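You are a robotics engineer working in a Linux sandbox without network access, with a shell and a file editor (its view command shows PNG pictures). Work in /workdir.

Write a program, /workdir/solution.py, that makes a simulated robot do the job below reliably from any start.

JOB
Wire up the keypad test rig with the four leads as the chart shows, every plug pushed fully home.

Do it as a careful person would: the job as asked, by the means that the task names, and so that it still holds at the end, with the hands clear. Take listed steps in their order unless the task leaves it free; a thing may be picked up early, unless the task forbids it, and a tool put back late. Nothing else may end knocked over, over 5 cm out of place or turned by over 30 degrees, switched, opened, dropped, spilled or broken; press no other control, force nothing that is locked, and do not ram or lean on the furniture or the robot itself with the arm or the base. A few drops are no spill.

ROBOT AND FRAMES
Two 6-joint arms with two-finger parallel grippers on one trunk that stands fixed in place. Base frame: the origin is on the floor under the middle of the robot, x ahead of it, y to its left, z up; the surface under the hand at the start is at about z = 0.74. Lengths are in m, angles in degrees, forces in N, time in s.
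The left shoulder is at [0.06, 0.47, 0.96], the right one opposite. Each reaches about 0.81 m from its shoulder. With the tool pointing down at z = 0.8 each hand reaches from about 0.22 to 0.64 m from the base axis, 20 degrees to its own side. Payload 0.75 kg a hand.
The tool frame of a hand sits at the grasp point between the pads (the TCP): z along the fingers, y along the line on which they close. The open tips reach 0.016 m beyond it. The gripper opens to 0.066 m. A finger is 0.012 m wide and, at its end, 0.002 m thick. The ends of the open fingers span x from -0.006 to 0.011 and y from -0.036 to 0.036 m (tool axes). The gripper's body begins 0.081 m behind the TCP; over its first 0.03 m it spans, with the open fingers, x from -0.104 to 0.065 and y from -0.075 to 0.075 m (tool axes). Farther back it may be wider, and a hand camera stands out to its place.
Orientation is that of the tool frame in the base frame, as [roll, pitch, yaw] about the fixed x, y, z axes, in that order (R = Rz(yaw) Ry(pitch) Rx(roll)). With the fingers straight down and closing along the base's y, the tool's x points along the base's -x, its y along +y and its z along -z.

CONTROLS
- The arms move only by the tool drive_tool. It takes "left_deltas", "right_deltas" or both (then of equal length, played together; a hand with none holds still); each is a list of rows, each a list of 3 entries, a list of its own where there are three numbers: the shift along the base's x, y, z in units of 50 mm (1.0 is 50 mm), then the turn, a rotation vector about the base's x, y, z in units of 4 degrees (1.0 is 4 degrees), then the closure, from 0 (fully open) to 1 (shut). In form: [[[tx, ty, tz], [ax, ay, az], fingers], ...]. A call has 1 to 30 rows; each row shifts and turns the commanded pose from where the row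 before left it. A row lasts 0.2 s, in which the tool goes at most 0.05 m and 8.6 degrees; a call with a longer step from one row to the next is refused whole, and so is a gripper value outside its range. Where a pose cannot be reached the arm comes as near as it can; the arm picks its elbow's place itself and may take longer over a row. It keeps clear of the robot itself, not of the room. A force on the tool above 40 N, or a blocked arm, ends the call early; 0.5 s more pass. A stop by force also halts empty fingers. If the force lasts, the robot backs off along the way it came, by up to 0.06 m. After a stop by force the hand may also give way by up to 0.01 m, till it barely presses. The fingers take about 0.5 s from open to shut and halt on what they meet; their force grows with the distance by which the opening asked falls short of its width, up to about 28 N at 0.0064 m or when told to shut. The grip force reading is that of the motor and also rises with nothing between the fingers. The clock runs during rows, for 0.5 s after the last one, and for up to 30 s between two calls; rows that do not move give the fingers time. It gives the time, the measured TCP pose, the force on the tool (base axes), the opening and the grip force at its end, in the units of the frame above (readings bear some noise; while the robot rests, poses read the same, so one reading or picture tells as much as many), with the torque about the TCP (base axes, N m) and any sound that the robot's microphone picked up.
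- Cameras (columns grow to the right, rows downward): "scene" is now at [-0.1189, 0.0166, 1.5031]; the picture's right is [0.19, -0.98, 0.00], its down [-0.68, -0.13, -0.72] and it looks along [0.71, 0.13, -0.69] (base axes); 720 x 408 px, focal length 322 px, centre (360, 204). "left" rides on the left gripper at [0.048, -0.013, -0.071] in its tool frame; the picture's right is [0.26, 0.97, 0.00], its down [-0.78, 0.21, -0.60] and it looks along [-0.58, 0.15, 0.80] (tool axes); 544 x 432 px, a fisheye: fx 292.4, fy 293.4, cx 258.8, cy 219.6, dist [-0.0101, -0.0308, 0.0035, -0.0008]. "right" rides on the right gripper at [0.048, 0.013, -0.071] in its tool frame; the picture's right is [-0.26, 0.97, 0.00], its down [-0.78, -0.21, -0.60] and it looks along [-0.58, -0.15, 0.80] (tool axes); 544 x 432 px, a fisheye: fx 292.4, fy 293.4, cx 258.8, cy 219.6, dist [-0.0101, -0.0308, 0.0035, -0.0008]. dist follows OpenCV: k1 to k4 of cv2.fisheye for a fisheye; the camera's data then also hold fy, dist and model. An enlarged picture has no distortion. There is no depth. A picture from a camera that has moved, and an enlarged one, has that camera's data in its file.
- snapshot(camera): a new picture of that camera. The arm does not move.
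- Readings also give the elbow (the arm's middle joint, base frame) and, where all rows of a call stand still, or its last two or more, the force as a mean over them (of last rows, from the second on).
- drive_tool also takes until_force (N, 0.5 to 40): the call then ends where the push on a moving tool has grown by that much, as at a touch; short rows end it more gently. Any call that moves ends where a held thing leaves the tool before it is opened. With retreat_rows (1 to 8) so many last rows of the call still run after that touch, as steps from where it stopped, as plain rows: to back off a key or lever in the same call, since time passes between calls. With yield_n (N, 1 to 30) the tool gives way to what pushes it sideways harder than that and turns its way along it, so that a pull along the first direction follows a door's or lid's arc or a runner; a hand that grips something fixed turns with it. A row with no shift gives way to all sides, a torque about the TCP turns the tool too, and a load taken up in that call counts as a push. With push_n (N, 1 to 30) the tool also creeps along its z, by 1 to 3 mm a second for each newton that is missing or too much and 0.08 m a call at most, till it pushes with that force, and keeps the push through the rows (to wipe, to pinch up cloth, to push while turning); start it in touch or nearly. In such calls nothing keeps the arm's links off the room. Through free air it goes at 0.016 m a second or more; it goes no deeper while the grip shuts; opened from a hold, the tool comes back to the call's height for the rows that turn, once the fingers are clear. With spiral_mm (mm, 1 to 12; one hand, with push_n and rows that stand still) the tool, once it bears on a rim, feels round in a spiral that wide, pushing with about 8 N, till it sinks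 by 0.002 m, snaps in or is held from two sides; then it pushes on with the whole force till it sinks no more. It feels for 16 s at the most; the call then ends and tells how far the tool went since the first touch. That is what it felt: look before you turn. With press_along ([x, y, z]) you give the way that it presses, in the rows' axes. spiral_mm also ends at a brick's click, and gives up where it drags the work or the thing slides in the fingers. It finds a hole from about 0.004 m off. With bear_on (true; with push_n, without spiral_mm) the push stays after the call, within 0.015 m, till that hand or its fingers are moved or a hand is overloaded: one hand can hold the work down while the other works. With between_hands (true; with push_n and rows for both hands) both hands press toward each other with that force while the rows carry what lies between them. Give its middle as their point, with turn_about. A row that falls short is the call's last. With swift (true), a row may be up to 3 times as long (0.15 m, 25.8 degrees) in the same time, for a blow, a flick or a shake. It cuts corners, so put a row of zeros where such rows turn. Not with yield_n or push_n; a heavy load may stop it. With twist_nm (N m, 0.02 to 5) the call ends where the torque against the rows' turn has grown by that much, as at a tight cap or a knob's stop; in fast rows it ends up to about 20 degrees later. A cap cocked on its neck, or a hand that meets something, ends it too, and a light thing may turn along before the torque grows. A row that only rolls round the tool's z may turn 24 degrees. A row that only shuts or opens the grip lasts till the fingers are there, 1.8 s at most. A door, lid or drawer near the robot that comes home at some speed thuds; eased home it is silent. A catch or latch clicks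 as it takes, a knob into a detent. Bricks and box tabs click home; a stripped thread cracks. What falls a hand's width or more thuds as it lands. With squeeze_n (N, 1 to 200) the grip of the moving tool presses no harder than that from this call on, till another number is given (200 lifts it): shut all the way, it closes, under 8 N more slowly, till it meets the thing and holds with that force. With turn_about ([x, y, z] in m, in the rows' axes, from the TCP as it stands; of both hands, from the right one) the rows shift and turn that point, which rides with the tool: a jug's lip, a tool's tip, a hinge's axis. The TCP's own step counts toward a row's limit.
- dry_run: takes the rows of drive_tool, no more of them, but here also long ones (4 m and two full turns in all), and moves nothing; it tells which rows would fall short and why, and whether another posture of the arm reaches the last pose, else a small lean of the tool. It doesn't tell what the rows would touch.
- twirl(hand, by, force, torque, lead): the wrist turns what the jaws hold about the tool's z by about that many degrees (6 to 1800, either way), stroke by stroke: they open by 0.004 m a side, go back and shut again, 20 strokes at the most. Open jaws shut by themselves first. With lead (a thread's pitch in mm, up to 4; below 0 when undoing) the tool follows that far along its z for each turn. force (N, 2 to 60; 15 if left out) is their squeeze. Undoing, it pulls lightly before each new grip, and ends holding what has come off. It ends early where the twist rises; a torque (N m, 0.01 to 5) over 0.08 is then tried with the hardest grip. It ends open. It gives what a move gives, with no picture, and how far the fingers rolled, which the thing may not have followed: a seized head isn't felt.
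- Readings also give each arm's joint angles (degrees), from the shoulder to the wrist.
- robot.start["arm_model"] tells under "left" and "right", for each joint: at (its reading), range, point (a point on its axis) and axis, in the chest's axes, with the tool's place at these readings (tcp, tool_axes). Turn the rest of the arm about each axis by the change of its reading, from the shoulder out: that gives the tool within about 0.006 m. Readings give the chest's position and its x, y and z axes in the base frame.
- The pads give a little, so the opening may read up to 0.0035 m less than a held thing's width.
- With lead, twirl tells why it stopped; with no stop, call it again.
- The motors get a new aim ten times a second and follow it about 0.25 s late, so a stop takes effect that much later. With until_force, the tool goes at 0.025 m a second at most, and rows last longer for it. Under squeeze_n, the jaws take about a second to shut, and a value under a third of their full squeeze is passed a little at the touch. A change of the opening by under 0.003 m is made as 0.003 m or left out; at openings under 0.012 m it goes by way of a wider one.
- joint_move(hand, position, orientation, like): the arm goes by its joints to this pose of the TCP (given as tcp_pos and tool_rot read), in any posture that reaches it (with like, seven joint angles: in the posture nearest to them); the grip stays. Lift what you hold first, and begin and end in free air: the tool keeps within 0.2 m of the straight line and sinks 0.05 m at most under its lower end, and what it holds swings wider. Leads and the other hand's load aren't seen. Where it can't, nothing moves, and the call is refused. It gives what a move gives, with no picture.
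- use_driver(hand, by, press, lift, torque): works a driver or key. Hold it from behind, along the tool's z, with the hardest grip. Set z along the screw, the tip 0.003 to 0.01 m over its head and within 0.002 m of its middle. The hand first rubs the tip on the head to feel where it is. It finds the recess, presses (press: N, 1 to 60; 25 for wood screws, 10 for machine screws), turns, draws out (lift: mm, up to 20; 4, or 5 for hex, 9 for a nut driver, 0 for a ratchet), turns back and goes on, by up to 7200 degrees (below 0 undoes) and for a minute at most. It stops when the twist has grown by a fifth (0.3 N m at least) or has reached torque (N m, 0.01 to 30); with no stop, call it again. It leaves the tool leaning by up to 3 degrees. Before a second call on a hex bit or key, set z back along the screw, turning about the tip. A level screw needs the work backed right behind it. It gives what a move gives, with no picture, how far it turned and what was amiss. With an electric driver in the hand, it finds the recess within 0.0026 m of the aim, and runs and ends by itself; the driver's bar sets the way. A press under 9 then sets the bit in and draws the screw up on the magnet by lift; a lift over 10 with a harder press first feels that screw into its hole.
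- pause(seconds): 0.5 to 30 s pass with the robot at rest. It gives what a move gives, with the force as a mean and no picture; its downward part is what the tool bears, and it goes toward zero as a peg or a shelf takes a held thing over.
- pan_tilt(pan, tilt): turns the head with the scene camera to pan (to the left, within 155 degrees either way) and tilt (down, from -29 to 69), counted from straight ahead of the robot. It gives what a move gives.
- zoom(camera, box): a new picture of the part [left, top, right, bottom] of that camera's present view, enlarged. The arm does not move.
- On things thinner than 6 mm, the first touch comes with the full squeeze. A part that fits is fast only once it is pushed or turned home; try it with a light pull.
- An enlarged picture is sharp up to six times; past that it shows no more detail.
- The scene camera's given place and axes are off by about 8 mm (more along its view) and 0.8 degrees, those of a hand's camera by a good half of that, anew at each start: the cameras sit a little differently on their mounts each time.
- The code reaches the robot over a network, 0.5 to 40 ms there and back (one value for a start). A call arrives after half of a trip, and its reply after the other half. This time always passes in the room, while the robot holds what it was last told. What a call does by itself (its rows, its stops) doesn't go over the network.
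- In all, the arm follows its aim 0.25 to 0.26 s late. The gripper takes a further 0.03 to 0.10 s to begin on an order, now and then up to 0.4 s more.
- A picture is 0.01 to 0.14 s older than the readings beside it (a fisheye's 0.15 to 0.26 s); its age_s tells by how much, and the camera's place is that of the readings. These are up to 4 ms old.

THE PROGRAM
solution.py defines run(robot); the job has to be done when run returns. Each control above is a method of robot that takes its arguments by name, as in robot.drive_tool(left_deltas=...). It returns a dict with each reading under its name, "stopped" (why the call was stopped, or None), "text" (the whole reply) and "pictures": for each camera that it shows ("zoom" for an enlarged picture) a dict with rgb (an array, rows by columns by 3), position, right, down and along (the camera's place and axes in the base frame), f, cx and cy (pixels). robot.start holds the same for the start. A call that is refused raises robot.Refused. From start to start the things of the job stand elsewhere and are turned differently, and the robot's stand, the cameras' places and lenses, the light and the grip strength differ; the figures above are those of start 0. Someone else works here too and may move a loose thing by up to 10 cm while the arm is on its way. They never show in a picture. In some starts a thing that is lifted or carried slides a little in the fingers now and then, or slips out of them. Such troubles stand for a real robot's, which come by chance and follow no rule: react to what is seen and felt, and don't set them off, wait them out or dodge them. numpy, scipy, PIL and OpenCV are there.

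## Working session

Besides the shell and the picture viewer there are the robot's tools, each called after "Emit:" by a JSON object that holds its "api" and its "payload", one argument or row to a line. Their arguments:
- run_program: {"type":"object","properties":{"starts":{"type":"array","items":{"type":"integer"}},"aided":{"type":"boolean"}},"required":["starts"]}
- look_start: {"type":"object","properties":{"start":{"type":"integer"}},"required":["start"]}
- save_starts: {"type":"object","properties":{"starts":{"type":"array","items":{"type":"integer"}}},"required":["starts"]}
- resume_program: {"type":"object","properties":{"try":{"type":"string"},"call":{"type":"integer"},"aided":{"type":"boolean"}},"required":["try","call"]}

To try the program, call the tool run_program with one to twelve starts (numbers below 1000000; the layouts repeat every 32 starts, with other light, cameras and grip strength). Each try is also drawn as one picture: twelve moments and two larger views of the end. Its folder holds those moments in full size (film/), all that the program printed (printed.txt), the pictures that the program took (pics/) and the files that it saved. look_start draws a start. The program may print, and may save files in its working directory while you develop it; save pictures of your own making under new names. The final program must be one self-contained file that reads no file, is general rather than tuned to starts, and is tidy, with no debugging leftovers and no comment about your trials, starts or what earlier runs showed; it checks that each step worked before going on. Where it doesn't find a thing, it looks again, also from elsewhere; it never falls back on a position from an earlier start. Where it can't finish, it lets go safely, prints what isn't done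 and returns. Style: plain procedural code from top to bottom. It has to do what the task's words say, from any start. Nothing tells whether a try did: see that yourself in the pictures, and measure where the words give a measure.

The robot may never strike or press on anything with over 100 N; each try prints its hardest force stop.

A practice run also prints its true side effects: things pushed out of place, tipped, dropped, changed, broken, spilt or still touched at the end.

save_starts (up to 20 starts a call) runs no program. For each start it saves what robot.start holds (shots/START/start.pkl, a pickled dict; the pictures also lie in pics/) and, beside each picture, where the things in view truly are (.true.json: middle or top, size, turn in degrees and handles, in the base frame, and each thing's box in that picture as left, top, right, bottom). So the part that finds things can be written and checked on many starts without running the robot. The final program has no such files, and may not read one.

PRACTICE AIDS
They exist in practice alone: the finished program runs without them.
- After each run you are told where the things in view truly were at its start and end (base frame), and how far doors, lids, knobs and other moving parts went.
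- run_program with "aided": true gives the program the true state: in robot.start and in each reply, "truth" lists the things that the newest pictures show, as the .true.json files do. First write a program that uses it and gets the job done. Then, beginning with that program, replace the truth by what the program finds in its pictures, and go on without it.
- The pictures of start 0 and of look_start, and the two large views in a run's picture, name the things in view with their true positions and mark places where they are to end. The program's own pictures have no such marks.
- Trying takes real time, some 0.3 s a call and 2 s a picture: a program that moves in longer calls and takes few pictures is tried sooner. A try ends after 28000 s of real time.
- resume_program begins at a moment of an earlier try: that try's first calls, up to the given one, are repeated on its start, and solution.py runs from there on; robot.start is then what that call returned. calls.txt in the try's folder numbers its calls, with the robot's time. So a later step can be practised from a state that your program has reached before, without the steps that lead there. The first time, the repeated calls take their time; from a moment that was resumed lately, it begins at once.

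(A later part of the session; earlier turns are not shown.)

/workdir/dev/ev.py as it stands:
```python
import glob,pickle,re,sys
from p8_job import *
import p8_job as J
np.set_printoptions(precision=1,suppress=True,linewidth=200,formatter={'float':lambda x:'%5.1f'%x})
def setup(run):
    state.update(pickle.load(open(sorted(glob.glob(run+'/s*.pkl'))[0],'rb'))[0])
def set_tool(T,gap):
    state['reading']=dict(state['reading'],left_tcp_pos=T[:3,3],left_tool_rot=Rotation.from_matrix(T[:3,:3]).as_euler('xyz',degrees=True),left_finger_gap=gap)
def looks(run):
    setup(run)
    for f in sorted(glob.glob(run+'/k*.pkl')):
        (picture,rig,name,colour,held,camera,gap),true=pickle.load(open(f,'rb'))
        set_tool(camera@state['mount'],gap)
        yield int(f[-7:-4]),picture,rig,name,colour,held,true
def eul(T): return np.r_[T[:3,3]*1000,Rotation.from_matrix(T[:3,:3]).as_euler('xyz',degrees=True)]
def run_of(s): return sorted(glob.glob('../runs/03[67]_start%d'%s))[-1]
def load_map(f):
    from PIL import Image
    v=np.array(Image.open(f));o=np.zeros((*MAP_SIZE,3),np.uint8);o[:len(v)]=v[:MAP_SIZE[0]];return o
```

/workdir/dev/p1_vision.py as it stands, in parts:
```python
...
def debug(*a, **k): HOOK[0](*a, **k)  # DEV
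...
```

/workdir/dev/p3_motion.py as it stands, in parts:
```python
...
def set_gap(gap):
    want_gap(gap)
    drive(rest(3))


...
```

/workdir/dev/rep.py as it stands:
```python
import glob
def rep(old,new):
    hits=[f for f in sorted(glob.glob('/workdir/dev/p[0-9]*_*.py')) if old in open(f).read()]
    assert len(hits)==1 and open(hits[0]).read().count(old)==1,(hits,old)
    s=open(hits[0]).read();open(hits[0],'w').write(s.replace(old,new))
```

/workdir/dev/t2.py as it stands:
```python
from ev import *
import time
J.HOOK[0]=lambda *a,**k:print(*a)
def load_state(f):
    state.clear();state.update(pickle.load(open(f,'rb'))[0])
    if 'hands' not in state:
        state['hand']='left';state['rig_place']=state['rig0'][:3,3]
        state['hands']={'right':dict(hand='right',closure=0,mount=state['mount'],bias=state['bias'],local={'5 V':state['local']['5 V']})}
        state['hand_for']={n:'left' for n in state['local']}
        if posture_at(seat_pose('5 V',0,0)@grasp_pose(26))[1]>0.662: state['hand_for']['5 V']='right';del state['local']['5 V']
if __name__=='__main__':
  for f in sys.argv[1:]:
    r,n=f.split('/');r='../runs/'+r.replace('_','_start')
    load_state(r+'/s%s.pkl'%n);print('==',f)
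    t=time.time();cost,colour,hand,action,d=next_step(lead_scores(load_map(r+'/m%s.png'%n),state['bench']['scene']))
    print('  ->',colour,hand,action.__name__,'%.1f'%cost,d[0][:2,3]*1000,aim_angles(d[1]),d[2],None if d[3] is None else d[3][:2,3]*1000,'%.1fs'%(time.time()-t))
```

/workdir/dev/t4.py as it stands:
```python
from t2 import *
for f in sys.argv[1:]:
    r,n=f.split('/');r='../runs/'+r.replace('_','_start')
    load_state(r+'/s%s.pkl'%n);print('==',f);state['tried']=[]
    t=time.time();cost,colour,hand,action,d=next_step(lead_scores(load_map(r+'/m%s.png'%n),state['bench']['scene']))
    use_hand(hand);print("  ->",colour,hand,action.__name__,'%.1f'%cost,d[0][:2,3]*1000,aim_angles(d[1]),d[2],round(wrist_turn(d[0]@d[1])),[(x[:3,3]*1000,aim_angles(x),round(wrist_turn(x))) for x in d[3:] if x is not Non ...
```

View /tmp/a.png

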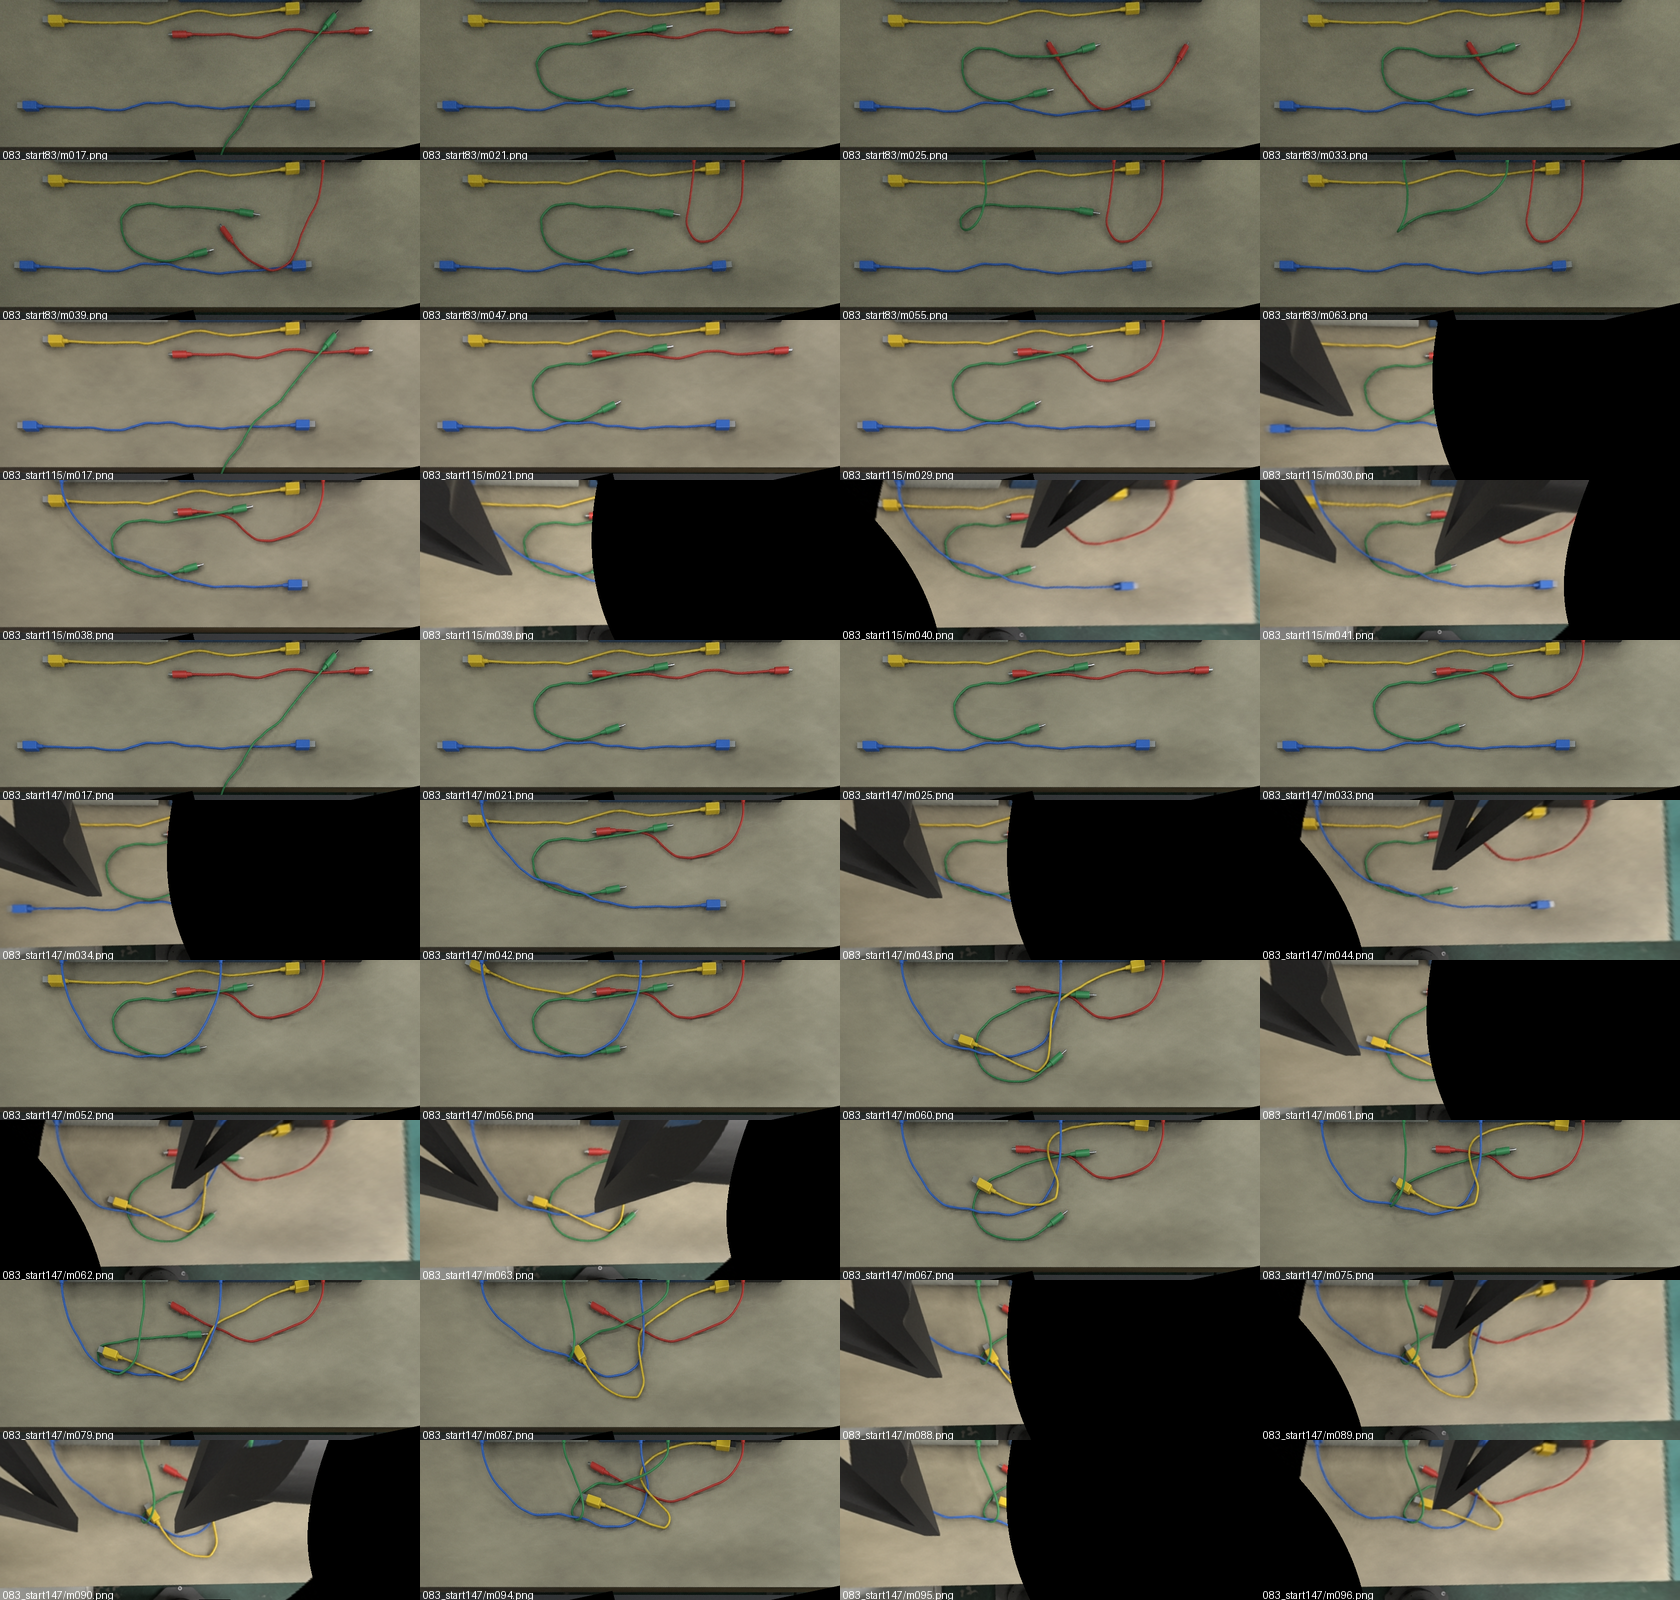

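```bash
cd /workdir/dev; for s in 83 115 147; do grep -a "options\|\* step\|survey" ../runs/083_start$s/log.txt | sed 's/array//g' | cut -c1-220 | sed -n 7,26p; echo; done; grep -a -B3 -A2 STOP ../runs/083_start147/log.txt | cut -c1-200
```

```text
 144.8 #021 survey call 87
 144.8    options red [(([-66.2 , 126.72]), 90), (([ -60.12, -267.02]), -88)] 0 [(17.0, 'l-connect'), (6.2, 'l-tug'), (6.5, 'r-connect')]
 144.8    options green [(([-182.28,   56.19]), -79), (([-53.07, -22.22]), -80)] 0 [(3.5, 'l-connect'), (18.4, 'l-connect'), (12.2, 'l-tug')]
 144.8    options yellow [(([-41.35, 372.25]), 90), (([ -15.69, -128.48]), -85)] 3 [(-1.4, 'l-tug'), (11.7, 'l-tug')]
 144.8    options blue [(([-212.08,  423.63]), 90), (([-210.06, -149.26]), -90)] 3 [(3.0, 'l-connect'), (8.0, 'l-connect')]
 144.8  * step red tug left 6.21 [-74.47 -29.98] [-180.   22.   12.] 0.02 [-218.86  -39.25]
 196.4 #025 survey call 114
 196.4    options red [(([-84.53,  54.17]), 30), (([ -89.97, -223.39]), -30)] 0 [(9.1, 'l-connect'), (6.7, 'l-tug'), (1.5, 'r-connect')]
 196.4    options green [(([-181.73,   56.23]), -76), (([-90.5 , -39.52]), -71)] 0 [(0.8, 'l-connect'), (5.0, 'l-connect')]
 196.4    options yellow [(([-41.35, 372.24]), 90), (([ -15.63, -128.44]), -85)] 0 [(-1.4, 'l-tug'), (11.8, 'l-tug')]
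 196.4    options blue [(([-212.09,  429.38]), 90), (([-206.73, -139.34]), -81)] 6 [(6.9, 'l-connect'), (21.9, 'l-connect')]
 196.4  * step red connect right 1.44 [ -89.97 -223.39] [ 0. 26.  0.] 5 V [-107.92 -213.02]
 256.3 #033 survey call 165
 256.3    options red [(([-84.45,  54.23]), 30)] 0 [(8.9, 'l-connect'), (4.7, 'l-tug')]
 256.3    options green [(([-181.75,   56.16]), -76), (([-90.52, -39.46]), -71)] 0 [(0.8, 'l-connect'), (5.0, 'l-connect')]
 256.3    options yellow [(([-41.33, 372.24]), 90), (([ -15.66, -128.41]), -85)] 0 [(-1.4, 'l-tug'), (11.8, 'l-tug')]
 256.3    options blue [(([-212.1 ,  429.43]), 90), (([-206.65, -139.52]), -81)] 6 [(6.0, 'l-connect'), (11.0, 'l-connect')]
 256.3  * step red tug left 4.69 [-133.12   22.92] [ 0. 22.  0.] 0.02 [-181.    -20.91]
 318.2 #039 survey call 206
 318.2    options red [(([-134.26,   27.58]), 37)] 0 [(0.0, 'l-connect')]

 143.7 #021 survey call 87
 143.7    options red [(([-66.19, 126.97]), 90), (([ -59.48, -266.41]), -84)] 0 [(16.7, 'l-connect'), (6.7, 'l-tug'), (6.5, 'r-connect')]
 143.7    options green [(([-167.1 ,   80.56]), -63), (([-53.32, -23.47]), -80)] 0 [(4.5, 'l-connect'), (18.0, 'l-connect'), (12.2, 'l-tug')]
 143.7    options yellow [(([-41.36, 371.97]), 90), (([ -15.64, -128.5 ]), -85)] 3 [(-1.4, 'l-tug'), (11.7, 'l-tug')]
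 143.7    options blue [(([-212.1,  423.5]), 90), (([-210.06, -149.22]), -90)] 3 [(3.0, 'l-connect'), (8.0, 'l-connect')]
 143.7  * step red connect right 6.48 [ -59.48 -266.41] [ 0. 26. 16.] 5 V [ -64.61 -246.09]
 208.6 #029 survey call 139
 208.6    options red [(([-63.27, 115.1 ]), 90)] 0 [(12.8, 'l-connect')]
 208.6    options green [(([-167.18,   80.57]), -63), (([-54.88, -22.74]), -79)] 0 [(4.0, 'l-connect'), (7.3, 'l-connect')]
 208.6    options yellow [(([-41.37, 372.  ]), 90), (([ -15.68, -128.46]), -85)] 3 [(-1.4, 'l-tug'), (11.7, 'l-tug')]
 208.6    options blue [(([-212.09,  423.51]), 90), (([-210.04, -149.2 ]), -90)] 3 [(3.0, 'l-connect'), (8.0, 'l-connect')]
 216.3 #030 hand survey call 141
 216.3    options blue [(([-216.79,  450.39]), 90)] 0 [(9.0, 'l-connect')]
 216.3  * step blue connect left 8.99 [-216.79  450.39] [ 0. 20.  0.] A None
 272.6 #038 survey call 186
 272.6    options red [(([-63.26, 115.1 ]), 90)] 0 [(13.0, 'l-connect')]
 272.6    options green [(([-170.9 ,   76.11]), -73), (([-54.88, -22.66]), -79)] 0 [(4.1, 'l-connect'), (7.6, 'l-connect')]
 272.6    options yellow [(([-41.36, 371.87]), 90), (([ -15.7 , -128.47]), -85)] 3 [(-1.3, 'l-tug'), (11.7, 'l-tug')]
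 272.6    options blue [(([-209.93, -133.96]), -90)] 0 [(0.0, 'l-connect')]
 280.4 #039 hand survey call 188

 142.4 #021 survey call 87
 142.4    options red [(([-65.87, 126.82]), 90), (([ -59.84, -267.02]), -87)] 0 [(16.9, 'l-connect'), (6.3, 'l-tug'), (6.5, 'r-connect')]
 142.4    options green [(([-172.52,   72.4 ]), -70), (([-50.95, -25.44]), -80)] 0 [(4.5, 'l-connect'), (11.0, 'l-connect'), (12.2, 'l-tug')]
 142.4    options yellow [(([-41.36, 372.13]), 90), (([ -15.75, -128.7 ]), -86)] 3 [(-1.4, 'l-tug'), (11.7, 'l-tug')]
 142.4    options blue [(([-212.1 ,  423.51]), 90), (([-210.01, -149.27]), -90)] 3 [(3.0, 'l-connect'), (8.0, 'l-connect')]
 142.4  * step red tug left 6.24 [-74.84 -29.89] [-180.   22.   12.] 0.02 [-218.86  -39.26]
 174.6 #025 survey call 106
 174.6    options red [(([-65.63, 126.47]), 90), (([ -59.57, -267.15]), -87)] 0 [(17.0, 'l-connect'), (10.0, 'l-tug'), (6.5, 'r-connect')]
 174.6    options green [(([-172.49,   72.41]), -70), (([-51.02, -25.44]), -80)] 0 [(4.5, 'l-connect'), (8.8, 'l-connect'), (12.2, 'l-tug')]
 174.6    options yellow [(([-41.35, 372.13]), 90), (([ -15.71, -128.7 ]), -86)] 3 [(-1.4, 'l-tug'), (11.7, 'l-tug')]
 174.6    options blue [(([-212.11,  423.5 ]), 90), (([-210.02, -149.27]), -90)] 3 [(3.0, 'l-connect'), (8.0, 'l-connect')]
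 174.6  * step red connect right 6.52 [ -59.57 -267.15] [ 0. 26. 16.] 5 V [ -63.73 -246.6 ]
 240.3 #033 survey call 160
 240.3    options red [(([-62.84, 117.59]), 94)] 0 [(12.6, 'l-connect')]
 240.3    options green [(([-172.71,   72.36]), -70), (([-52.28, -23.82]), -80)] 0 [(4.3, 'l-connect'), (8.2, 'l-connect')]
 240.3    options yellow [(([-41.36, 372.14]), 90), (([ -15.83, -128.69]), -86)] 3 [(-1.4, 'l-tug'), (11.7, 'l-tug')]
 240.3    options blue [(([-212.1 ,  423.51]), 90), (([-210.02, -149.27]), -90)] 3 [(3.0, 'l-connect'), (8.0, 'l-connect')]
 248.0 #034 hand survey call 162
 248.0    options blue [(([-217.07,  445.4 ]), 90)] 0 [(9.0, 'l-connect')]
 248.0  * step blue connect left 8.99 [-217.07  445.4 ] [ 0. 20.  0.] A None

 161.0    aside -0.29 [-95.04  22.23  12.07] [-78.92 -28.39 -27.78] [-12.1  13.2  10.7]
 164.3    touch 0.00 [-78.32 -28.69 -28.68] [-10.1  10.2  10.6]
 165.0    preload [-78.12 -28.89 -28.78] [-7.3  8.9 15.1]
 165.8  STOP stopped in row 1 (left hand): the force on the tool passed its limit at 40 N (the readings
 165.8    cable gap 0.0061 [-78.62 -29.29 -29.28] [ 1.1 -1.4  0.5]
 165.8  * FAILED
--
 408.9    touch 0.10 [-39.12 296.44 -23.65] [-6.   1.2  4.8]
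 409.6    preload [-38.02 296.04 -23.65] [-3.6 -0.4 12.3]
 410.9    cable gap 0.0019 [-37.02 294.84 -23.55] [-2.3 -0.8  9.8]
 412.6  STOP stopped in row 4 (left hand): the held thing left the tool; the commanded pose is now the 
 412.6    carried 0.0000
 414.5    touch 17.70 [-51.22 300.44 -24.95] [-2.2  1.7  5. ]
--
 910.9    aside -2.13 [-107.76   22.28    0.55] [-118.72  -10.49  -30.48] [-9.   7.9  9.6]
 913.9    touch 0.10 [-120.02  -10.59  -30.68] [-6.3  6.8 11.1]
 914.7    preload [-119.82  -10.59  -30.68] [-12.3  12.9  16.2]
 915.4  STOP stopped in row 1 (left hand): the force on the tool passed its limit at 40 N (the readings
 915.4    cable gap 0.0049 [-121.72  -10.19  -31.08] [-2.3  1.7 -0.6]
 921.4    pull 110.33 [ -3.99 -47.91  -5.2 ] [-107.49   22.27    0.45] [-11.3  12.8   3.4]
--
1165.8    aside -0.48 [-114.24   22.49    0.25] [-123.22   -2.99  -30.78] [-8.6  8.   8.2]
1168.9    touch 0.10 [-124.02   -2.99  -30.88] [-6.3  5.4  9.9]
1169.6    preload [-124.02   -2.89  -30.88] [-10.7  11.1  14.6]
1170.4  STOP stopped in row 1 (left hand): the force on the tool passed its limit at 40 N (the readings
1170.4    cable gap 0.0076 [-124.82   -2.49  -30.98] [ 3.8 -2.   0.9]
1170.4  * FAILED
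```

```bash
cd /workdir/dev; python - <<'EOF'
from rep import rep
rep('''    """The best thing to do now, as (cost, colour, hand, action, details)."""''','''    """The best thing to do now, as (rank, cost, colour, hand, action, details)."""''')
rep('''    return min(steps, key=lambda step: step[0])[1:] if steps else (np.inf, None, None, None, None)''',
    '''    return min(steps, key=lambda step: step[0], default=(np.inf, np.inf, None, None, None, None))''')
rep('''                if step[0] > POOR:''','''                if step[1] > POOR:''')
rep('''            _, colour, hand, action, details = step''','''            colour, hand, action, details = step[2:]''')
rep('''action.__name__, hand, step[0], details''','''action.__name__, hand, step[1], details''')
rep('''    set_gap(0)
    debug("  cable gap", ''','''    set_gap(0)
    if state["reading"]["stopped"]:  # a stop halts the fingers too
        set_gap(0)
    debug("  cable gap", ''')
rep('''[[BENCH_MIDDLE, y + 0.25 * side, cable[2, 3]],
                           [BENCH_MIDDLE + 0.02, y + 0.06 * side,''','''[[BENCH_MIDDLE - 0.04, y + 0.3 * side, cable[2, 3]],
                           [BENCH_MIDDLE, y + 0.08 * side,''')
EOF
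sed -i 's/cost,colour,hand,action,d=next_step/_,cost,colour,hand,action,d=next_step/' t4.py t2.py
python t4.py 082_51/017 082_51/021 082_83/031 082_83/095 082_83/107 | grep -v "options [rby]" | sed 's/array//g'
echo; grep -a -c "hand survey" ../runs/07[6-9]*/log.txt | grep -v ":0"; for f in ../runs/07[89]*/log.txt; do grep -a "survey\|\* step" $f | awk -v f=$f '/hand survey/{h++} /\* step/{if(h)print f,h,$0;h=0}' | cut -c1-130; done
```

```text
== 082_51/017
  options green [(([-28.0, -200.2]), -40)] 0 [(-44.4, 'l-tug'), (17.5, 'l-tug')]
  -> green left tug -44.4 [-259.8  -2.4] [  0.0  22.0   0.0] 0.022 -159 [(([-185.0, 297.6, -21.0]), ([179.7,  -0.0,   0.0]), -159), (([-144.5,  79.7, 187.0]), ([155.0,  -0.0,   0.0]), -159)] 3.4s
== 082_51/021
  options green [] 0 [(-41.6, 'l-tug')]
  -> green left tug -41.6 [-257.7 -121.5] [ 40.0  22.0  12.0] 0.032 -113 [(([-184.4, 176.2, -21.0]), ([-152.6,  -0.0,   0.0]), -113), (([-147.2, -39.2, 185.9]), ([-168.4,  -6.0,  13.8]), -114)] 3.3s
== 082_83/031
  options green [] 0 [(-41.3, 'l-tug')]
  -> green left tug -41.3 [-216.2 -196.1] [-180.0  22.0 -12.0] 0.022 36 [(([-175.1, 102.9, -21.0]), ([-11.6,  -0.0,   0.0]), 35), (([-139.8, -110.7, 236.9]), ([-26.6,  25.1, -17.0]), 31)] 3.2s
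== 082_83/095
  options green [(([-50.9, -127.2]), -14)] 0 [(-42.7, 'l-tug'), (37.2, 'l-connect'), (25.1, 'l-tug')]
  -> green left tug -42.7 [-252.4 -82.9] [ 20.0  22.0   0.0] 0.027 -109 [(([-184.0, 214.1, -21.0]), ([-143.9,  -0.0,   0.0]), -109), (([-147.2,  -1.3, 216.0]), ([-162.2,  -5.1,  14.1]), -110)] 1.4s
== 082_83/107
  options green [] 0 [(-44.1, 'l-tug')]
  -> green left tug -44.1 [-252.0 163.0] [  0.0  22.0   0.0] 0.022 -140 [(([-133.1, -23.2,  -7.5]), ([167.9,  -0.0,   0.0]), -139), (([-141.1,  86.8, 190.0]), ([175.5,  -0.0,   0.0]), -139)] 1.3s

../runs/078_start133/log.txt:3
../runs/078_start138/log.txt:2
../runs/079_start162/log.txt:1
../runs/078_start138/log.txt 2  135.7  * step yellow connect left 1.77 [-122.76  214.06] [ 0. 26.  0.] C [-217.78  417.13]
../runs/079_start162/log.txt 1  171.6  * step yellow tug left -1.76 [-38.42 159.03] [-20.  22. -12.] 0.03 [-161.36  160.  ]
```

Emit:
{"api": "run_program", "payload": {
  "starts": [179,211,48,49,50,52,54,56,58,59,170,194]
}}

```text
start 179: the program ran to its end; ended at 1085 s after 739 calls; force stops 0; side effects: none; picture: runs/084_start179/film.png
truly, at the start (base frame, m): red lead middle [0.462, -0.005, 0.743]; red plug middle [0.458, 0.176, 0.746], turned 1.0 degrees; red plug middle [0.465, -0.187, 0.746], turned -179.0 degrees; yellow lead middle [0.495, 0.187, 0.743]; yellow plug middle [0.484, 0.426, 0.746], turned 0.0 degrees; yellow plug middle [0.51, -0.05, 0.746], turned -176.0 degrees; green lead middle [0.313, 0.022, 0.732]; green plug middle [0.207, 0.108, 0.603], turned 109.0 degrees; green plug middle [0.487, -0.125, 0.746], turned -130.0 degrees; blue lead middle [0.315, 0.202, 0.742]; blue plug middle [0.313, 0.476, 0.746], turned 0.0 degrees; blue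 plug middle [0.316, -0.071, 0.746], turned -180.0 degrees
truly, at the end (base frame, m): red lead middle [0.415, -0.053, 0.767]; red plug middle [0.51, -0.012, 0.785], turned -92.0 degrees; red plug middle [0.511, -0.104, 0.785], turned -90.0 degrees; yellow lead middle [0.391, 0.209, 0.764]; yellow plug middle [0.512, 0.289, 0.785], turned -90.0 degrees; yellow plug middle [0.512, 0.143, 0.785], turned -89.0 degrees; green lead middle [0.452, 0.172, 0.758]; green plug middle [0.513, 0.237, 0.785], turned -90.0 degrees; green plug middle [0.513, 0.039, 0.785], turned -90.0 degrees; blue lead middle [0.389, 0.243, 0.757]; blue plug middle [0.512, 0.393, 0.785], turned -90.0 degrees; blue plug middle [0.512, 0.091, 0.784], turned -91.0 degrees; top frame middle [0.46, -0.442, 0.761], turned -90.0 degrees; green membrane middle [0.46, -0.53, 0.757], turned -90.0 degrees; parts rest middle [0.46, -0.53, 0.748], turned -90.0 degrees; blue dome sheet middle [0.46, -0.618, 0.759], turned -90.0 degrees

start 211: the program ran to its end; ended at 965 s after 662 calls; force stops 2, the hardest at 40 N; side effects: none; picture: runs/084_start211/film.png
truly, at the start (base frame, m): red lead middle [0.462, -0.005, 0.743]; red plug middle [0.458, 0.176, 0.746], turned 1.0 degrees; red plug middle [0.465, -0.187, 0.746], turned -179.0 degrees; yellow lead middle [0.495, 0.187, 0.743]; yellow plug middle [0.484, 0.426, 0.746], turned 0.0 degrees; yellow plug middle [0.51, -0.05, 0.746], turned -176.0 degrees; green lead middle [0.313, 0.022, 0.732]; green plug middle [0.207, 0.108, 0.603], turned 109.0 degrees; green plug middle [0.487, -0.125, 0.746], turned -130.0 degrees; blue lead middle [0.315, 0.202, 0.742]; blue plug middle [0.313, 0.476, 0.746], turned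 0.0 degrees; blue plug middle [0.316, -0.071, 0.746], turned -180.0 degrees
truly, at the end (base frame, m): red lead middle [0.415, -0.054, 0.766]; red plug middle [0.511, -0.012, 0.784], turned -92.0 degrees; red plug middle [0.511, -0.104, 0.785], turned -90.0 degrees; yellow lead middle [0.391, 0.224, 0.762]; yellow plug middle [0.512, 0.289, 0.785], turned -90.0 degrees; yellow plug middle [0.512, 0.143, 0.785], turned -90.0 degrees; green lead middle [0.452, 0.182, 0.76]; green plug middle [0.513, 0.237, 0.785], turned -90.0 degrees; green plug middle [0.513, 0.039, 0.785], turned -91.0 degrees; blue lead middle [0.39, 0.239, 0.758]; blue plug middle [0.512, 0.393, 0.785], turned -90.0 degrees; blue plug middle [0.512, 0.091, 0.784], turned -90.0 degrees; top frame middle [0.46, -0.442, 0.761], turned -90.0 degrees; green membrane middle [0.46, -0.53, 0.757], turned -90.0 degrees; parts rest middle [0.46, -0.53, 0.748], turned -90.0 degrees; blue dome sheet middle [0.46, -0.618, 0.759], turned -90.0 degrees

start 48: the program ran to its end; ended at 849 s after 609 calls; force stops 1, the hardest at 40 N; side effects: none; picture: runs/084_start48/film.png
truly, at the start (base frame, m): red lead middle [0.5, 0.081, 0.743]; red plug middle [0.501, 0.262, 0.746], turned 0.0 degrees; red plug middle [0.5, -0.101, 0.746], turned 180.0 degrees; yellow lead middle [0.44, 0.14, 0.743]; yellow plug middle [0.483, 0.375, 0.746], turned -10.0 degrees; yellow plug middle [0.397, -0.094, 0.746], turned 168.0 degrees; green lead middle [0.385, 0.063, 0.745]; green plug middle [0.316, 0.284, 0.746], turned 26.0 degrees; green plug middle [0.359, -0.163, 0.746], turned 160.0 degrees; blue lead middle [0.374, 0.186, 0.742]; blue plug middle [0.398, 0.442, 0.746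], turned -3.0 degrees; blue plug middle [0.301, -0.058, 0.746], turned -178.0 degrees
truly, at the end (base frame, m): red lead middle [0.416, -0.042, 0.773]; red plug middle [0.511, -0.012, 0.785], turned -92.0 degrees; red plug middle [0.511, -0.104, 0.785], turned -90.0 degrees; yellow lead middle [0.403, 0.237, 0.76]; yellow plug middle [0.512, 0.289, 0.785], turned -90.0 degrees; yellow plug middle [0.512, 0.143, 0.785], turned -90.0 degrees; green lead middle [0.405, 0.165, 0.765]; green plug middle [0.513, 0.237, 0.785], turned -90.0 degrees; green plug middle [0.513, 0.039, 0.785], turned 90.0 degrees; blue lead middle [0.391, 0.239, 0.757]; blue plug middle [0.512, 0.393, 0.785], turned -90.0 degrees; blue plug middle [0.512, 0.091, 0.785], turned -90.0 degrees; top frame middle [0.46, -0.442, 0.761], turned -90.0 degrees; green membrane middle [0.46, -0.53, 0.757], turned -90.0 degrees; parts rest middle [0.46, -0.53, 0.748], turned -90.0 degrees; blue dome sheet middle [0.46, -0.618, 0.759], turned -90.0 degrees

start 49: the program ran to its end; ended at 809 s after 571 calls; force stops 0; side effects: none; picture: runs/084_start49/film.png
truly, at the start (base frame, m): red lead middle [0.42, 0.136, 0.743]; red plug middle [0.433, 0.317, 0.746], turned -4.0 degrees; red plug middle [0.408, -0.045, 0.746], turned 176.0 degrees; yellow lead middle [0.346, 0.096, 0.743]; yellow plug middle [0.359, 0.331, 0.746], turned 3.0 degrees; yellow plug middle [0.299, -0.134, 0.746], turned 175.0 degrees; green lead middle [0.382, 0.168, 0.743]; green plug middle [0.409, 0.406, 0.746], turned -8.0 degrees; green plug middle [0.384, -0.07, 0.746], turned -175.0 degrees; blue lead middle [0.301, 0.094, 0.742]; blue plug middle [0.251, 0.363, 0.746], turned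 12.0 degrees; blue plug middle [0.361, -0.173, 0.746], turned -168.0 degrees; green membrane middle [0.41, -0.43, 0.757], turned -90.0 degrees; blue dome sheet middle [0.41, -0.518, 0.759], turned -90.0 degrees; parts rest middle [0.41, -0.43, 0.748], turned -90.0 degrees; top frame middle [0.41, -0.342, 0.761], turned -90.0 degrees
truly, at the end (base frame, m): red lead middle [0.365, 0.047, 0.766]; red plug middle [0.461, 0.087, 0.785], turned -91.0 degrees; red plug middle [0.461, -0.004, 0.785], turned -89.0 degrees; yellow lead middle [0.344, 0.325, 0.76]; yellow plug middle [0.462, 0.39, 0.785], turned -93.0 degrees; yellow plug middle [0.462, 0.243, 0.785], turned -90.0 degrees; green lead middle [0.407, 0.307, 0.78]; green plug middle [0.463, 0.337, 0.785], turned -90.0 degrees; green plug middle [0.463, 0.139, 0.785], turned -91.0 degrees; blue lead middle [0.338, 0.346, 0.759]; blue plug middle [0.462, 0.493, 0.785], turned -90.0 degrees; blue plug middle [0.463, 0.191, 0.785], turned -90.0 degrees; top frame middle [0.41, -0.342, 0.761], turned -90.0 degrees; green membrane middle [0.41, -0.43, 0.757], turned -90.0 degrees; parts rest middle [0.41, -0.43, 0.748], turned -90.0 degrees; blue dome sheet middle [0.41, -0.518, 0.759], turned -90.0 degrees

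start 50: the program ran to its end; ended at 679 s after 495 calls; force stops 0; side effects: none; picture: runs/084_start50/film.png
truly, at the start (base frame, m): red lead middle [0.448, 0.126, 0.743]; red plug middle [0.428, 0.307, 0.746], turned 6.0 degrees; red plug middle [0.467, -0.055, 0.746], turned -174.0 degrees; yellow lead middle [0.377, -0.014, 0.743]; yellow plug middle [0.399, 0.223, 0.746], turned -4.0 degrees; yellow plug middle [0.359, -0.252, 0.746], turned 176.0 degrees; green lead middle [0.373, 0.171, 0.744]; green plug middle [0.309, 0.4, 0.746], turned 15.0 degrees; green plug middle [0.424, -0.061, 0.746], turned -169.0 degrees; blue lead middle [0.362, 0.232, 0.742]; blue plug middle [0.39, 0.504, 0.746], turned -6.0 degrees; blue plug middle [0.333, -0.04, 0.746], turned 174.0 degrees
truly, at the end (base frame, m): red lead middle [0.417, -0.048, 0.765]; red plug middle [0.51, -0.012, 0.785], turned -93.0 degrees; red plug middle [0.511, -0.104, 0.785], turned -90.0 degrees; yellow lead middle [0.398, 0.245, 0.762]; yellow plug middle [0.512, 0.289, 0.785], turned -90.0 degrees; yellow plug middle [0.512, 0.143, 0.785], turned -90.0 degrees; green lead middle [0.415, 0.176, 0.765]; green plug middle [0.513, 0.237, 0.785], turned -90.0 degrees; green plug middle [0.513, 0.039, 0.785], turned 90.0 degrees; blue lead middle [0.398, 0.248, 0.758]; blue plug middle [0.512, 0.393, 0.785], turned -90.0 degrees; blue plug middle [0.513, 0.091, 0.785], turned -90.0 degrees; top frame middle [0.46, -0.442, 0.761], turned -90.0 degrees; green membrane middle [0.46, -0.53, 0.757], turned -90.0 degrees; parts rest middle [0.46, -0.53, 0.748], turned -90.0 degrees; blue dome sheet middle [0.46, -0.618, 0.759], turned -90.0 degrees

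start 52: the program ran to its end; ended at 844 s after 581 calls; force stops 0; side effects: none; picture: runs/084_start52/film.png
truly, at the start (base frame, m): red lead middle [0.469, 0.117, 0.743]; red plug middle [0.458, 0.299, 0.746], turned 3.0 degrees; red plug middle [0.479, -0.064, 0.746], turned -177.0 degrees; yellow lead middle [0.413, 0.169, 0.743]; yellow plug middle [0.442, 0.406, 0.746], turned -7.0 degrees; yellow plug middle [0.384, -0.067, 0.746], turned 173.0 degrees; green lead middle [0.325, 0.021, 0.743]; green plug middle [0.326, 0.259, 0.746], turned 11.0 degrees; green plug middle [0.324, -0.217, 0.746], turned 180.0 degrees; blue lead middle [0.336, 0.031, 0.743]; blue plug middle [0.282, 0.298, 0.746], turned 12.0 degrees; blue plug middle [0.395, -0.235, 0.746], turned -168.0 degrees
truly, at the end (base frame, m): red lead middle [0.416, -0.048, 0.765]; red plug middle [0.51, -0.012, 0.785], turned -93.0 degrees; red plug middle [0.511, -0.104, 0.785], turned -89.0 degrees; yellow lead middle [0.464, 0.187, 0.759]; yellow plug middle [0.512, 0.289, 0.785], turned -90.0 degrees; yellow plug middle [0.512, 0.143, 0.784], turned -90.0 degrees; green lead middle [0.405, 0.14, 0.758]; green plug middle [0.513, 0.237, 0.785], turned -90.0 degrees; green plug middle [0.513, 0.039, 0.784], turned -90.0 degrees; blue lead middle [0.393, 0.248, 0.757]; blue plug middle [0.512, 0.393, 0.785], turned -90.0 degrees; blue plug middle [0.512, 0.091, 0.784], turned -90.0 degrees; top frame middle [0.46, -0.442, 0.761], turned -90.0 degrees; green membrane middle [0.46, -0.53, 0.757], turned -90.0 degrees; parts rest middle [0.46, -0.53, 0.748], turned -90.0 degrees; blue dome sheet middle [0.46, -0.618, 0.759], turned -90.0 degrees

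start 54: the program ran to its end; ended at 1101 s after 745 calls; force stops 0; side effects: none; picture: runs/084_start54/film.png
truly, at the start (base frame, m): red lead middle [0.388, 0.12, 0.744]; red plug middle [0.434, 0.294, 0.746], turned -18.0 degrees; red plug middle [0.387, -0.059, 0.746], turned -169.0 degrees; yellow lead middle [0.404, 0.169, 0.743]; yellow plug middle [0.373, 0.406, 0.746], turned 8.0 degrees; yellow plug middle [0.452, -0.062, 0.747], turned -159.0 degrees; green lead middle [0.409, 0.074, 0.744]; green plug middle [0.377, 0.308, 0.746], turned -2.0 degrees; green plug middle [0.457, -0.16, 0.746], turned -169.0 degrees; blue lead middle [0.228, 0.163, 0.742]; blue plug middle [0.228, 0.436, 0.746], turned 0.0 degrees; blue plug middle [0.228, -0.111, 0.746], turned 180.0 degrees; wiring chart middle [0.759, 0.15, 0.99], turned -90.0 degrees
truly, at the end (base frame, m): red lead middle [0.365, -0.005, 0.766]; red plug middle [0.461, 0.037, 0.785], turned -90.0 degrees; red plug middle [0.46, -0.053, 0.785], turned -93.0 degrees; yellow lead middle [0.355, 0.309, 0.766]; yellow plug middle [0.462, 0.339, 0.785], turned -91.0 degrees; yellow plug middle [0.462, 0.193, 0.785], turned -90.0 degrees; green lead middle [0.348, 0.205, 0.761]; green plug middle [0.463, 0.287, 0.785], turned -90.0 degrees; green plug middle [0.463, 0.089, 0.785], turned 89.0 degrees; blue lead middle [0.346, 0.281, 0.763]; blue plug middle [0.463, 0.443, 0.785], turned 90.0 degrees; blue plug middle [0.462, 0.141, 0.785], turned 91.0 degrees; top frame middle [0.41, -0.392, 0.761], turned -90.0 degrees; green membrane middle [0.41, -0.48, 0.757], turned -90.0 degrees; parts rest middle [0.41, -0.48, 0.748], turned -90.0 degrees; blue dome sheet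 middle [0.41, -0.568, 0.759], turned -90.0 degrees

start 56: the program ran to its end; ended at 808 s after 582 calls; force stops 2, the hardest at 40 N; side effects: none; picture: runs/084_start56/film.png
truly, at the start (base frame, m): red lead middle [0.451, 0.021, 0.743]; red plug middle [0.43, 0.202, 0.746], turned 7.0 degrees; red plug middle [0.474, -0.159, 0.746], turned -173.0 degrees; yellow lead middle [0.488, 0.224, 0.743]; yellow plug middle [0.498, 0.462, 0.746], turned -3.0 degrees; yellow plug middle [0.496, -0.014, 0.746], turned -172.0 degrees; green lead middle [0.408, 0.054, 0.743]; green plug middle [0.376, 0.291, 0.746], turned 7.0 degrees; green plug middle [0.438, -0.183, 0.746], turned -173.0 degrees; blue lead middle [0.347, 0.008, 0.742]; blue plug middle [0.303, 0.277, 0.746], turned 9.0 degrees; blue plug middle [0.39, -0.263, 0.746], turned -171.0 degrees; top frame middle [0.46, -0.442, 0.761], turned -90.0 degrees
truly, at the end (base frame, m): red lead middle [0.416, -0.051, 0.765]; red plug middle [0.51, -0.012, 0.785], turned -93.0 degrees; red plug middle [0.511, -0.104, 0.785], turned -90.0 degrees; yellow lead middle [0.393, 0.215, 0.76]; yellow plug middle [0.512, 0.289, 0.785], turned -90.0 degrees; yellow plug middle [0.512, 0.143, 0.785], turned -90.0 degrees; green lead middle [0.398, 0.15, 0.76]; green plug middle [0.513, 0.237, 0.785], turned -90.0 degrees; green plug middle [0.513, 0.039, 0.785], turned -89.0 degrees; blue lead middle [0.389, 0.243, 0.761]; blue plug middle [0.513, 0.393, 0.785], turned -90.0 degrees; blue plug middle [0.512, 0.091, 0.785], turned -90.0 degrees; top frame middle [0.46, -0.442, 0.761], turned -90.0 degrees; green membrane middle [0.46, -0.53, 0.757], turned -90.0 degrees; parts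 rest middle [0.46, -0.53, 0.748], turned -90.0 degrees; blue dome sheet middle [0.46, -0.618, 0.759], turned -90.0 degrees

start 58: the program ran to its end; ended at 1070 s after 720 calls; force stops 0; side effects: none; picture: runs/084_start58/film.png
truly, at the start (base frame, m): red lead middle [0.498, 0.202, 0.743]; red plug middle [0.487, 0.381, 0.746], turned -2.0 degrees; red plug middle [0.465, 0.036, 0.746], turned 145.0 degrees; yellow lead middle [0.477, 0.045, 0.743]; yellow plug middle [0.498, 0.283, 0.749], turned -6.0 degrees; yellow plug middle [0.455, -0.192, 0.746], turned 177.0 degrees; green lead middle [0.348, 0.138, 0.743]; green plug middle [0.355, 0.377, 0.746], turned -2.0 degrees; green plug middle [0.337, -0.1, 0.746], turned 175.0 degrees; blue lead middle [0.328, 0.029, 0.742]; blue plug middle [0.28, 0.299, 0.746], turned 10.0 degrees; blue plug middle [0.377, -0.24, 0.746], turned -170.0 degrees
truly, at the end (base frame, m): red lead middle [0.443, -0.007, 0.772]; red plug middle [0.51, -0.011, 0.785], turned -93.0 degrees; red plug middle [0.51, -0.103, 0.785], turned -93.0 degrees; yellow lead middle [0.418, 0.238, 0.782]; yellow plug middle [0.512, 0.143, 0.785], turned -90.0 degrees; yellow plug middle [0.512, 0.289, 0.785], turned -90.0 degrees; green lead middle [0.406, 0.174, 0.764]; green plug middle [0.513, 0.237, 0.785], turned -90.0 degrees; green plug middle [0.513, 0.039, 0.785], turned -91.0 degrees; blue lead middle [0.394, 0.249, 0.758]; blue plug middle [0.512, 0.393, 0.785], turned -90.0 degrees; blue plug middle [0.512, 0.091, 0.785], turned -90.0 degrees; top frame middle [0.46, -0.442, 0.761], turned -90.0 degrees; green membrane middle [0.46, -0.53, 0.757], turned -90.0 degrees; parts rest middle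 [0.46, -0.53, 0.748], turned -90.0 degrees; blue dome sheet middle [0.46, -0.618, 0.759], turned -90.0 degrees

start 59: the program ran to its end; ended at 748 s after 541 calls; force stops 0; side effects: none; picture: runs/084_start59/film.png
truly, at the start (base frame, m): red lead middle [0.459, 0.126, 0.743]; red plug middle [0.488, 0.305, 0.746], turned -9.0 degrees; red plug middle [0.429, -0.053, 0.746], turned 171.0 degrees; yellow lead middle [0.456, -0.026, 0.743]; yellow plug middle [0.495, 0.209, 0.746], turned -9.0 degrees; yellow plug middle [0.416, -0.261, 0.746], turned 171.0 degrees; green lead middle [0.311, 0.064, 0.743]; green plug middle [0.352, 0.298, 0.746], turned -17.0 degrees; green plug middle [0.281, -0.173, 0.746], turned 173.0 degrees; blue lead middle [0.335, 0.181, 0.742]; blue plug middle [0.351, 0.454, 0.746], turned -4.0 degrees; blue plug middle [0.316, -0.092, 0.746], turned 176.0 degrees
truly, at the end (base frame, m): red lead middle [0.417, -0.047, 0.766]; red plug middle [0.511, -0.012, 0.785], turned -92.0 degrees; red plug middle [0.511, -0.104, 0.785], turned -90.0 degrees; yellow lead middle [0.391, 0.208, 0.762]; yellow plug middle [0.512, 0.289, 0.785], turned -90.0 degrees; yellow plug middle [0.513, 0.143, 0.785], turned -90.0 degrees; green lead middle [0.396, 0.146, 0.765]; green plug middle [0.513, 0.237, 0.785], turned -89.0 degrees; green plug middle [0.513, 0.039, 0.785], turned -90.0 degrees; blue lead middle [0.391, 0.24, 0.757]; blue plug middle [0.512, 0.393, 0.785], turned -90.0 degrees; blue plug middle [0.512, 0.091, 0.785], turned -90.0 degrees; top frame middle [0.46, -0.442, 0.761], turned -90.0 degrees; green membrane middle [0.46, -0.53, 0.757], turned -90.0 degrees; parts rest middle [0.46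, -0.53, 0.748], turned -90.0 degrees; blue dome sheet middle [0.46, -0.618, 0.759], turned -90.0 degrees

start 170: the program ran to its end; ended at 675 s after 493 calls; force stops 0; side effects: none; picture: runs/084_start170/film.png
truly, at the start (base frame, m): red lead middle [0.445, 0.009, 0.743]; red plug middle [0.48, 0.187, 0.746], turned -5.0 degrees; red plug middle [0.416, -0.17, 0.746], turned 174.0 degrees; yellow lead middle [0.432, 0.051, 0.743]; yellow plug middle [0.405, 0.282, 0.746], turned -6.0 degrees; yellow plug middle [0.474, -0.181, 0.746], turned -175.0 degrees; green lead middle [0.424, 0.035, 0.745]; green plug middle [0.47, 0.268, 0.746], turned -1.0 degrees; green plug middle [0.357, -0.193, 0.746], turned 166.0 degrees; blue lead middle [0.279, -0.008, 0.742]; blue plug middle [0.291, 0.265, 0.746], turned -3.0 degrees; blue plug middle [0.265, -0.281, 0.746], turned 177.0 degrees; top frame middle [0.46, -0.442, 0.761], turned -90.0 degrees
truly, at the end (base frame, m): red lead middle [0.424, -0.032, 0.764]; red plug middle [0.51, -0.012, 0.785], turned -96.0 degrees; red plug middle [0.511, -0.104, 0.785], turned -90.0 degrees; yellow lead middle [0.393, 0.223, 0.76]; yellow plug middle [0.512, 0.289, 0.785], turned -90.0 degrees; yellow plug middle [0.512, 0.143, 0.785], turned -91.0 degrees; green lead middle [0.396, 0.142, 0.761]; green plug middle [0.513, 0.237, 0.785], turned -90.0 degrees; green plug middle [0.513, 0.039, 0.785], turned -90.0 degrees; blue lead middle [0.388, 0.244, 0.761]; blue plug middle [0.512, 0.393, 0.785], turned -91.0 degrees; blue plug middle [0.512, 0.091, 0.785], turned -90.0 degrees; top frame middle [0.46, -0.442, 0.761], turned -90.0 degrees; green membrane middle [0.46, -0.53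, 0.757], turned -90.0 degrees; parts rest middle [0.46, -0.53, 0.748], turned -90.0 degrees; blue dome sheet middle [0.46, -0.618, 0.759], turned -90.0 degrees

start 194: the program ran to its end; ended at 739 s after 523 calls; force stops 0; side effects: none; picture: runs/084_start194/film.png
truly, at the start (base frame, m): red lead middle [0.477, 0.123, 0.743]; red plug middle [0.455, 0.303, 0.746], turned 5.0 degrees; red plug middle [0.499, -0.057, 0.746], turned -173.0 degrees; yellow lead middle [0.463, 0.035, 0.744]; yellow plug middle [0.509, 0.269, 0.746], turned -9.0 degrees; yellow plug middle [0.435, -0.202, 0.746], turned 176.0 degrees; green lead middle [0.393, 0.116, 0.743]; green plug middle [0.355, 0.352, 0.746], turned 9.0 degrees; green plug middle [0.43, -0.12, 0.746], turned -171.0 degrees; blue lead middle [0.325, 0.058, 0.742]; blue plug middle [0.297, 0.33, 0.746], turned 6.0 degrees; blue plug middle [0.351, -0.214, 0.746], turned -174.0 degrees; top frame middle [0.46, -0.442, 0.761], turned -90.0 degrees
truly, at the end (base frame, m): red lead middle [0.423, -0.034, 0.767]; red plug middle [0.511, -0.012, 0.785], turned -92.0 degrees; red plug middle [0.511, -0.104, 0.785], turned -92.0 degrees; yellow lead middle [0.393, 0.199, 0.761]; yellow plug middle [0.512, 0.289, 0.785], turned -90.0 degrees; yellow plug middle [0.512, 0.143, 0.785], turned -90.0 degrees; green lead middle [0.405, 0.168, 0.762]; green plug middle [0.513, 0.237, 0.785], turned -90.0 degrees; green plug middle [0.513, 0.039, 0.785], turned -89.0 degrees; blue lead middle [0.388, 0.243, 0.761]; blue plug middle [0.512, 0.393, 0.785], turned -90.0 degrees; blue plug middle [0.512, 0.091, 0.784], turned -90.0 degrees; top frame middle [0.46, -0.442, 0.761],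 turned -90.0 degrees; green membrane middle [0.46, -0.53, 0.757], turned -90.0 degrees; parts rest middle [0.46, -0.53, 0.748], turned -90.0 degrees; blue dome sheet middle [0.46, -0.618, 0.759], turned -90.0 degrees
```

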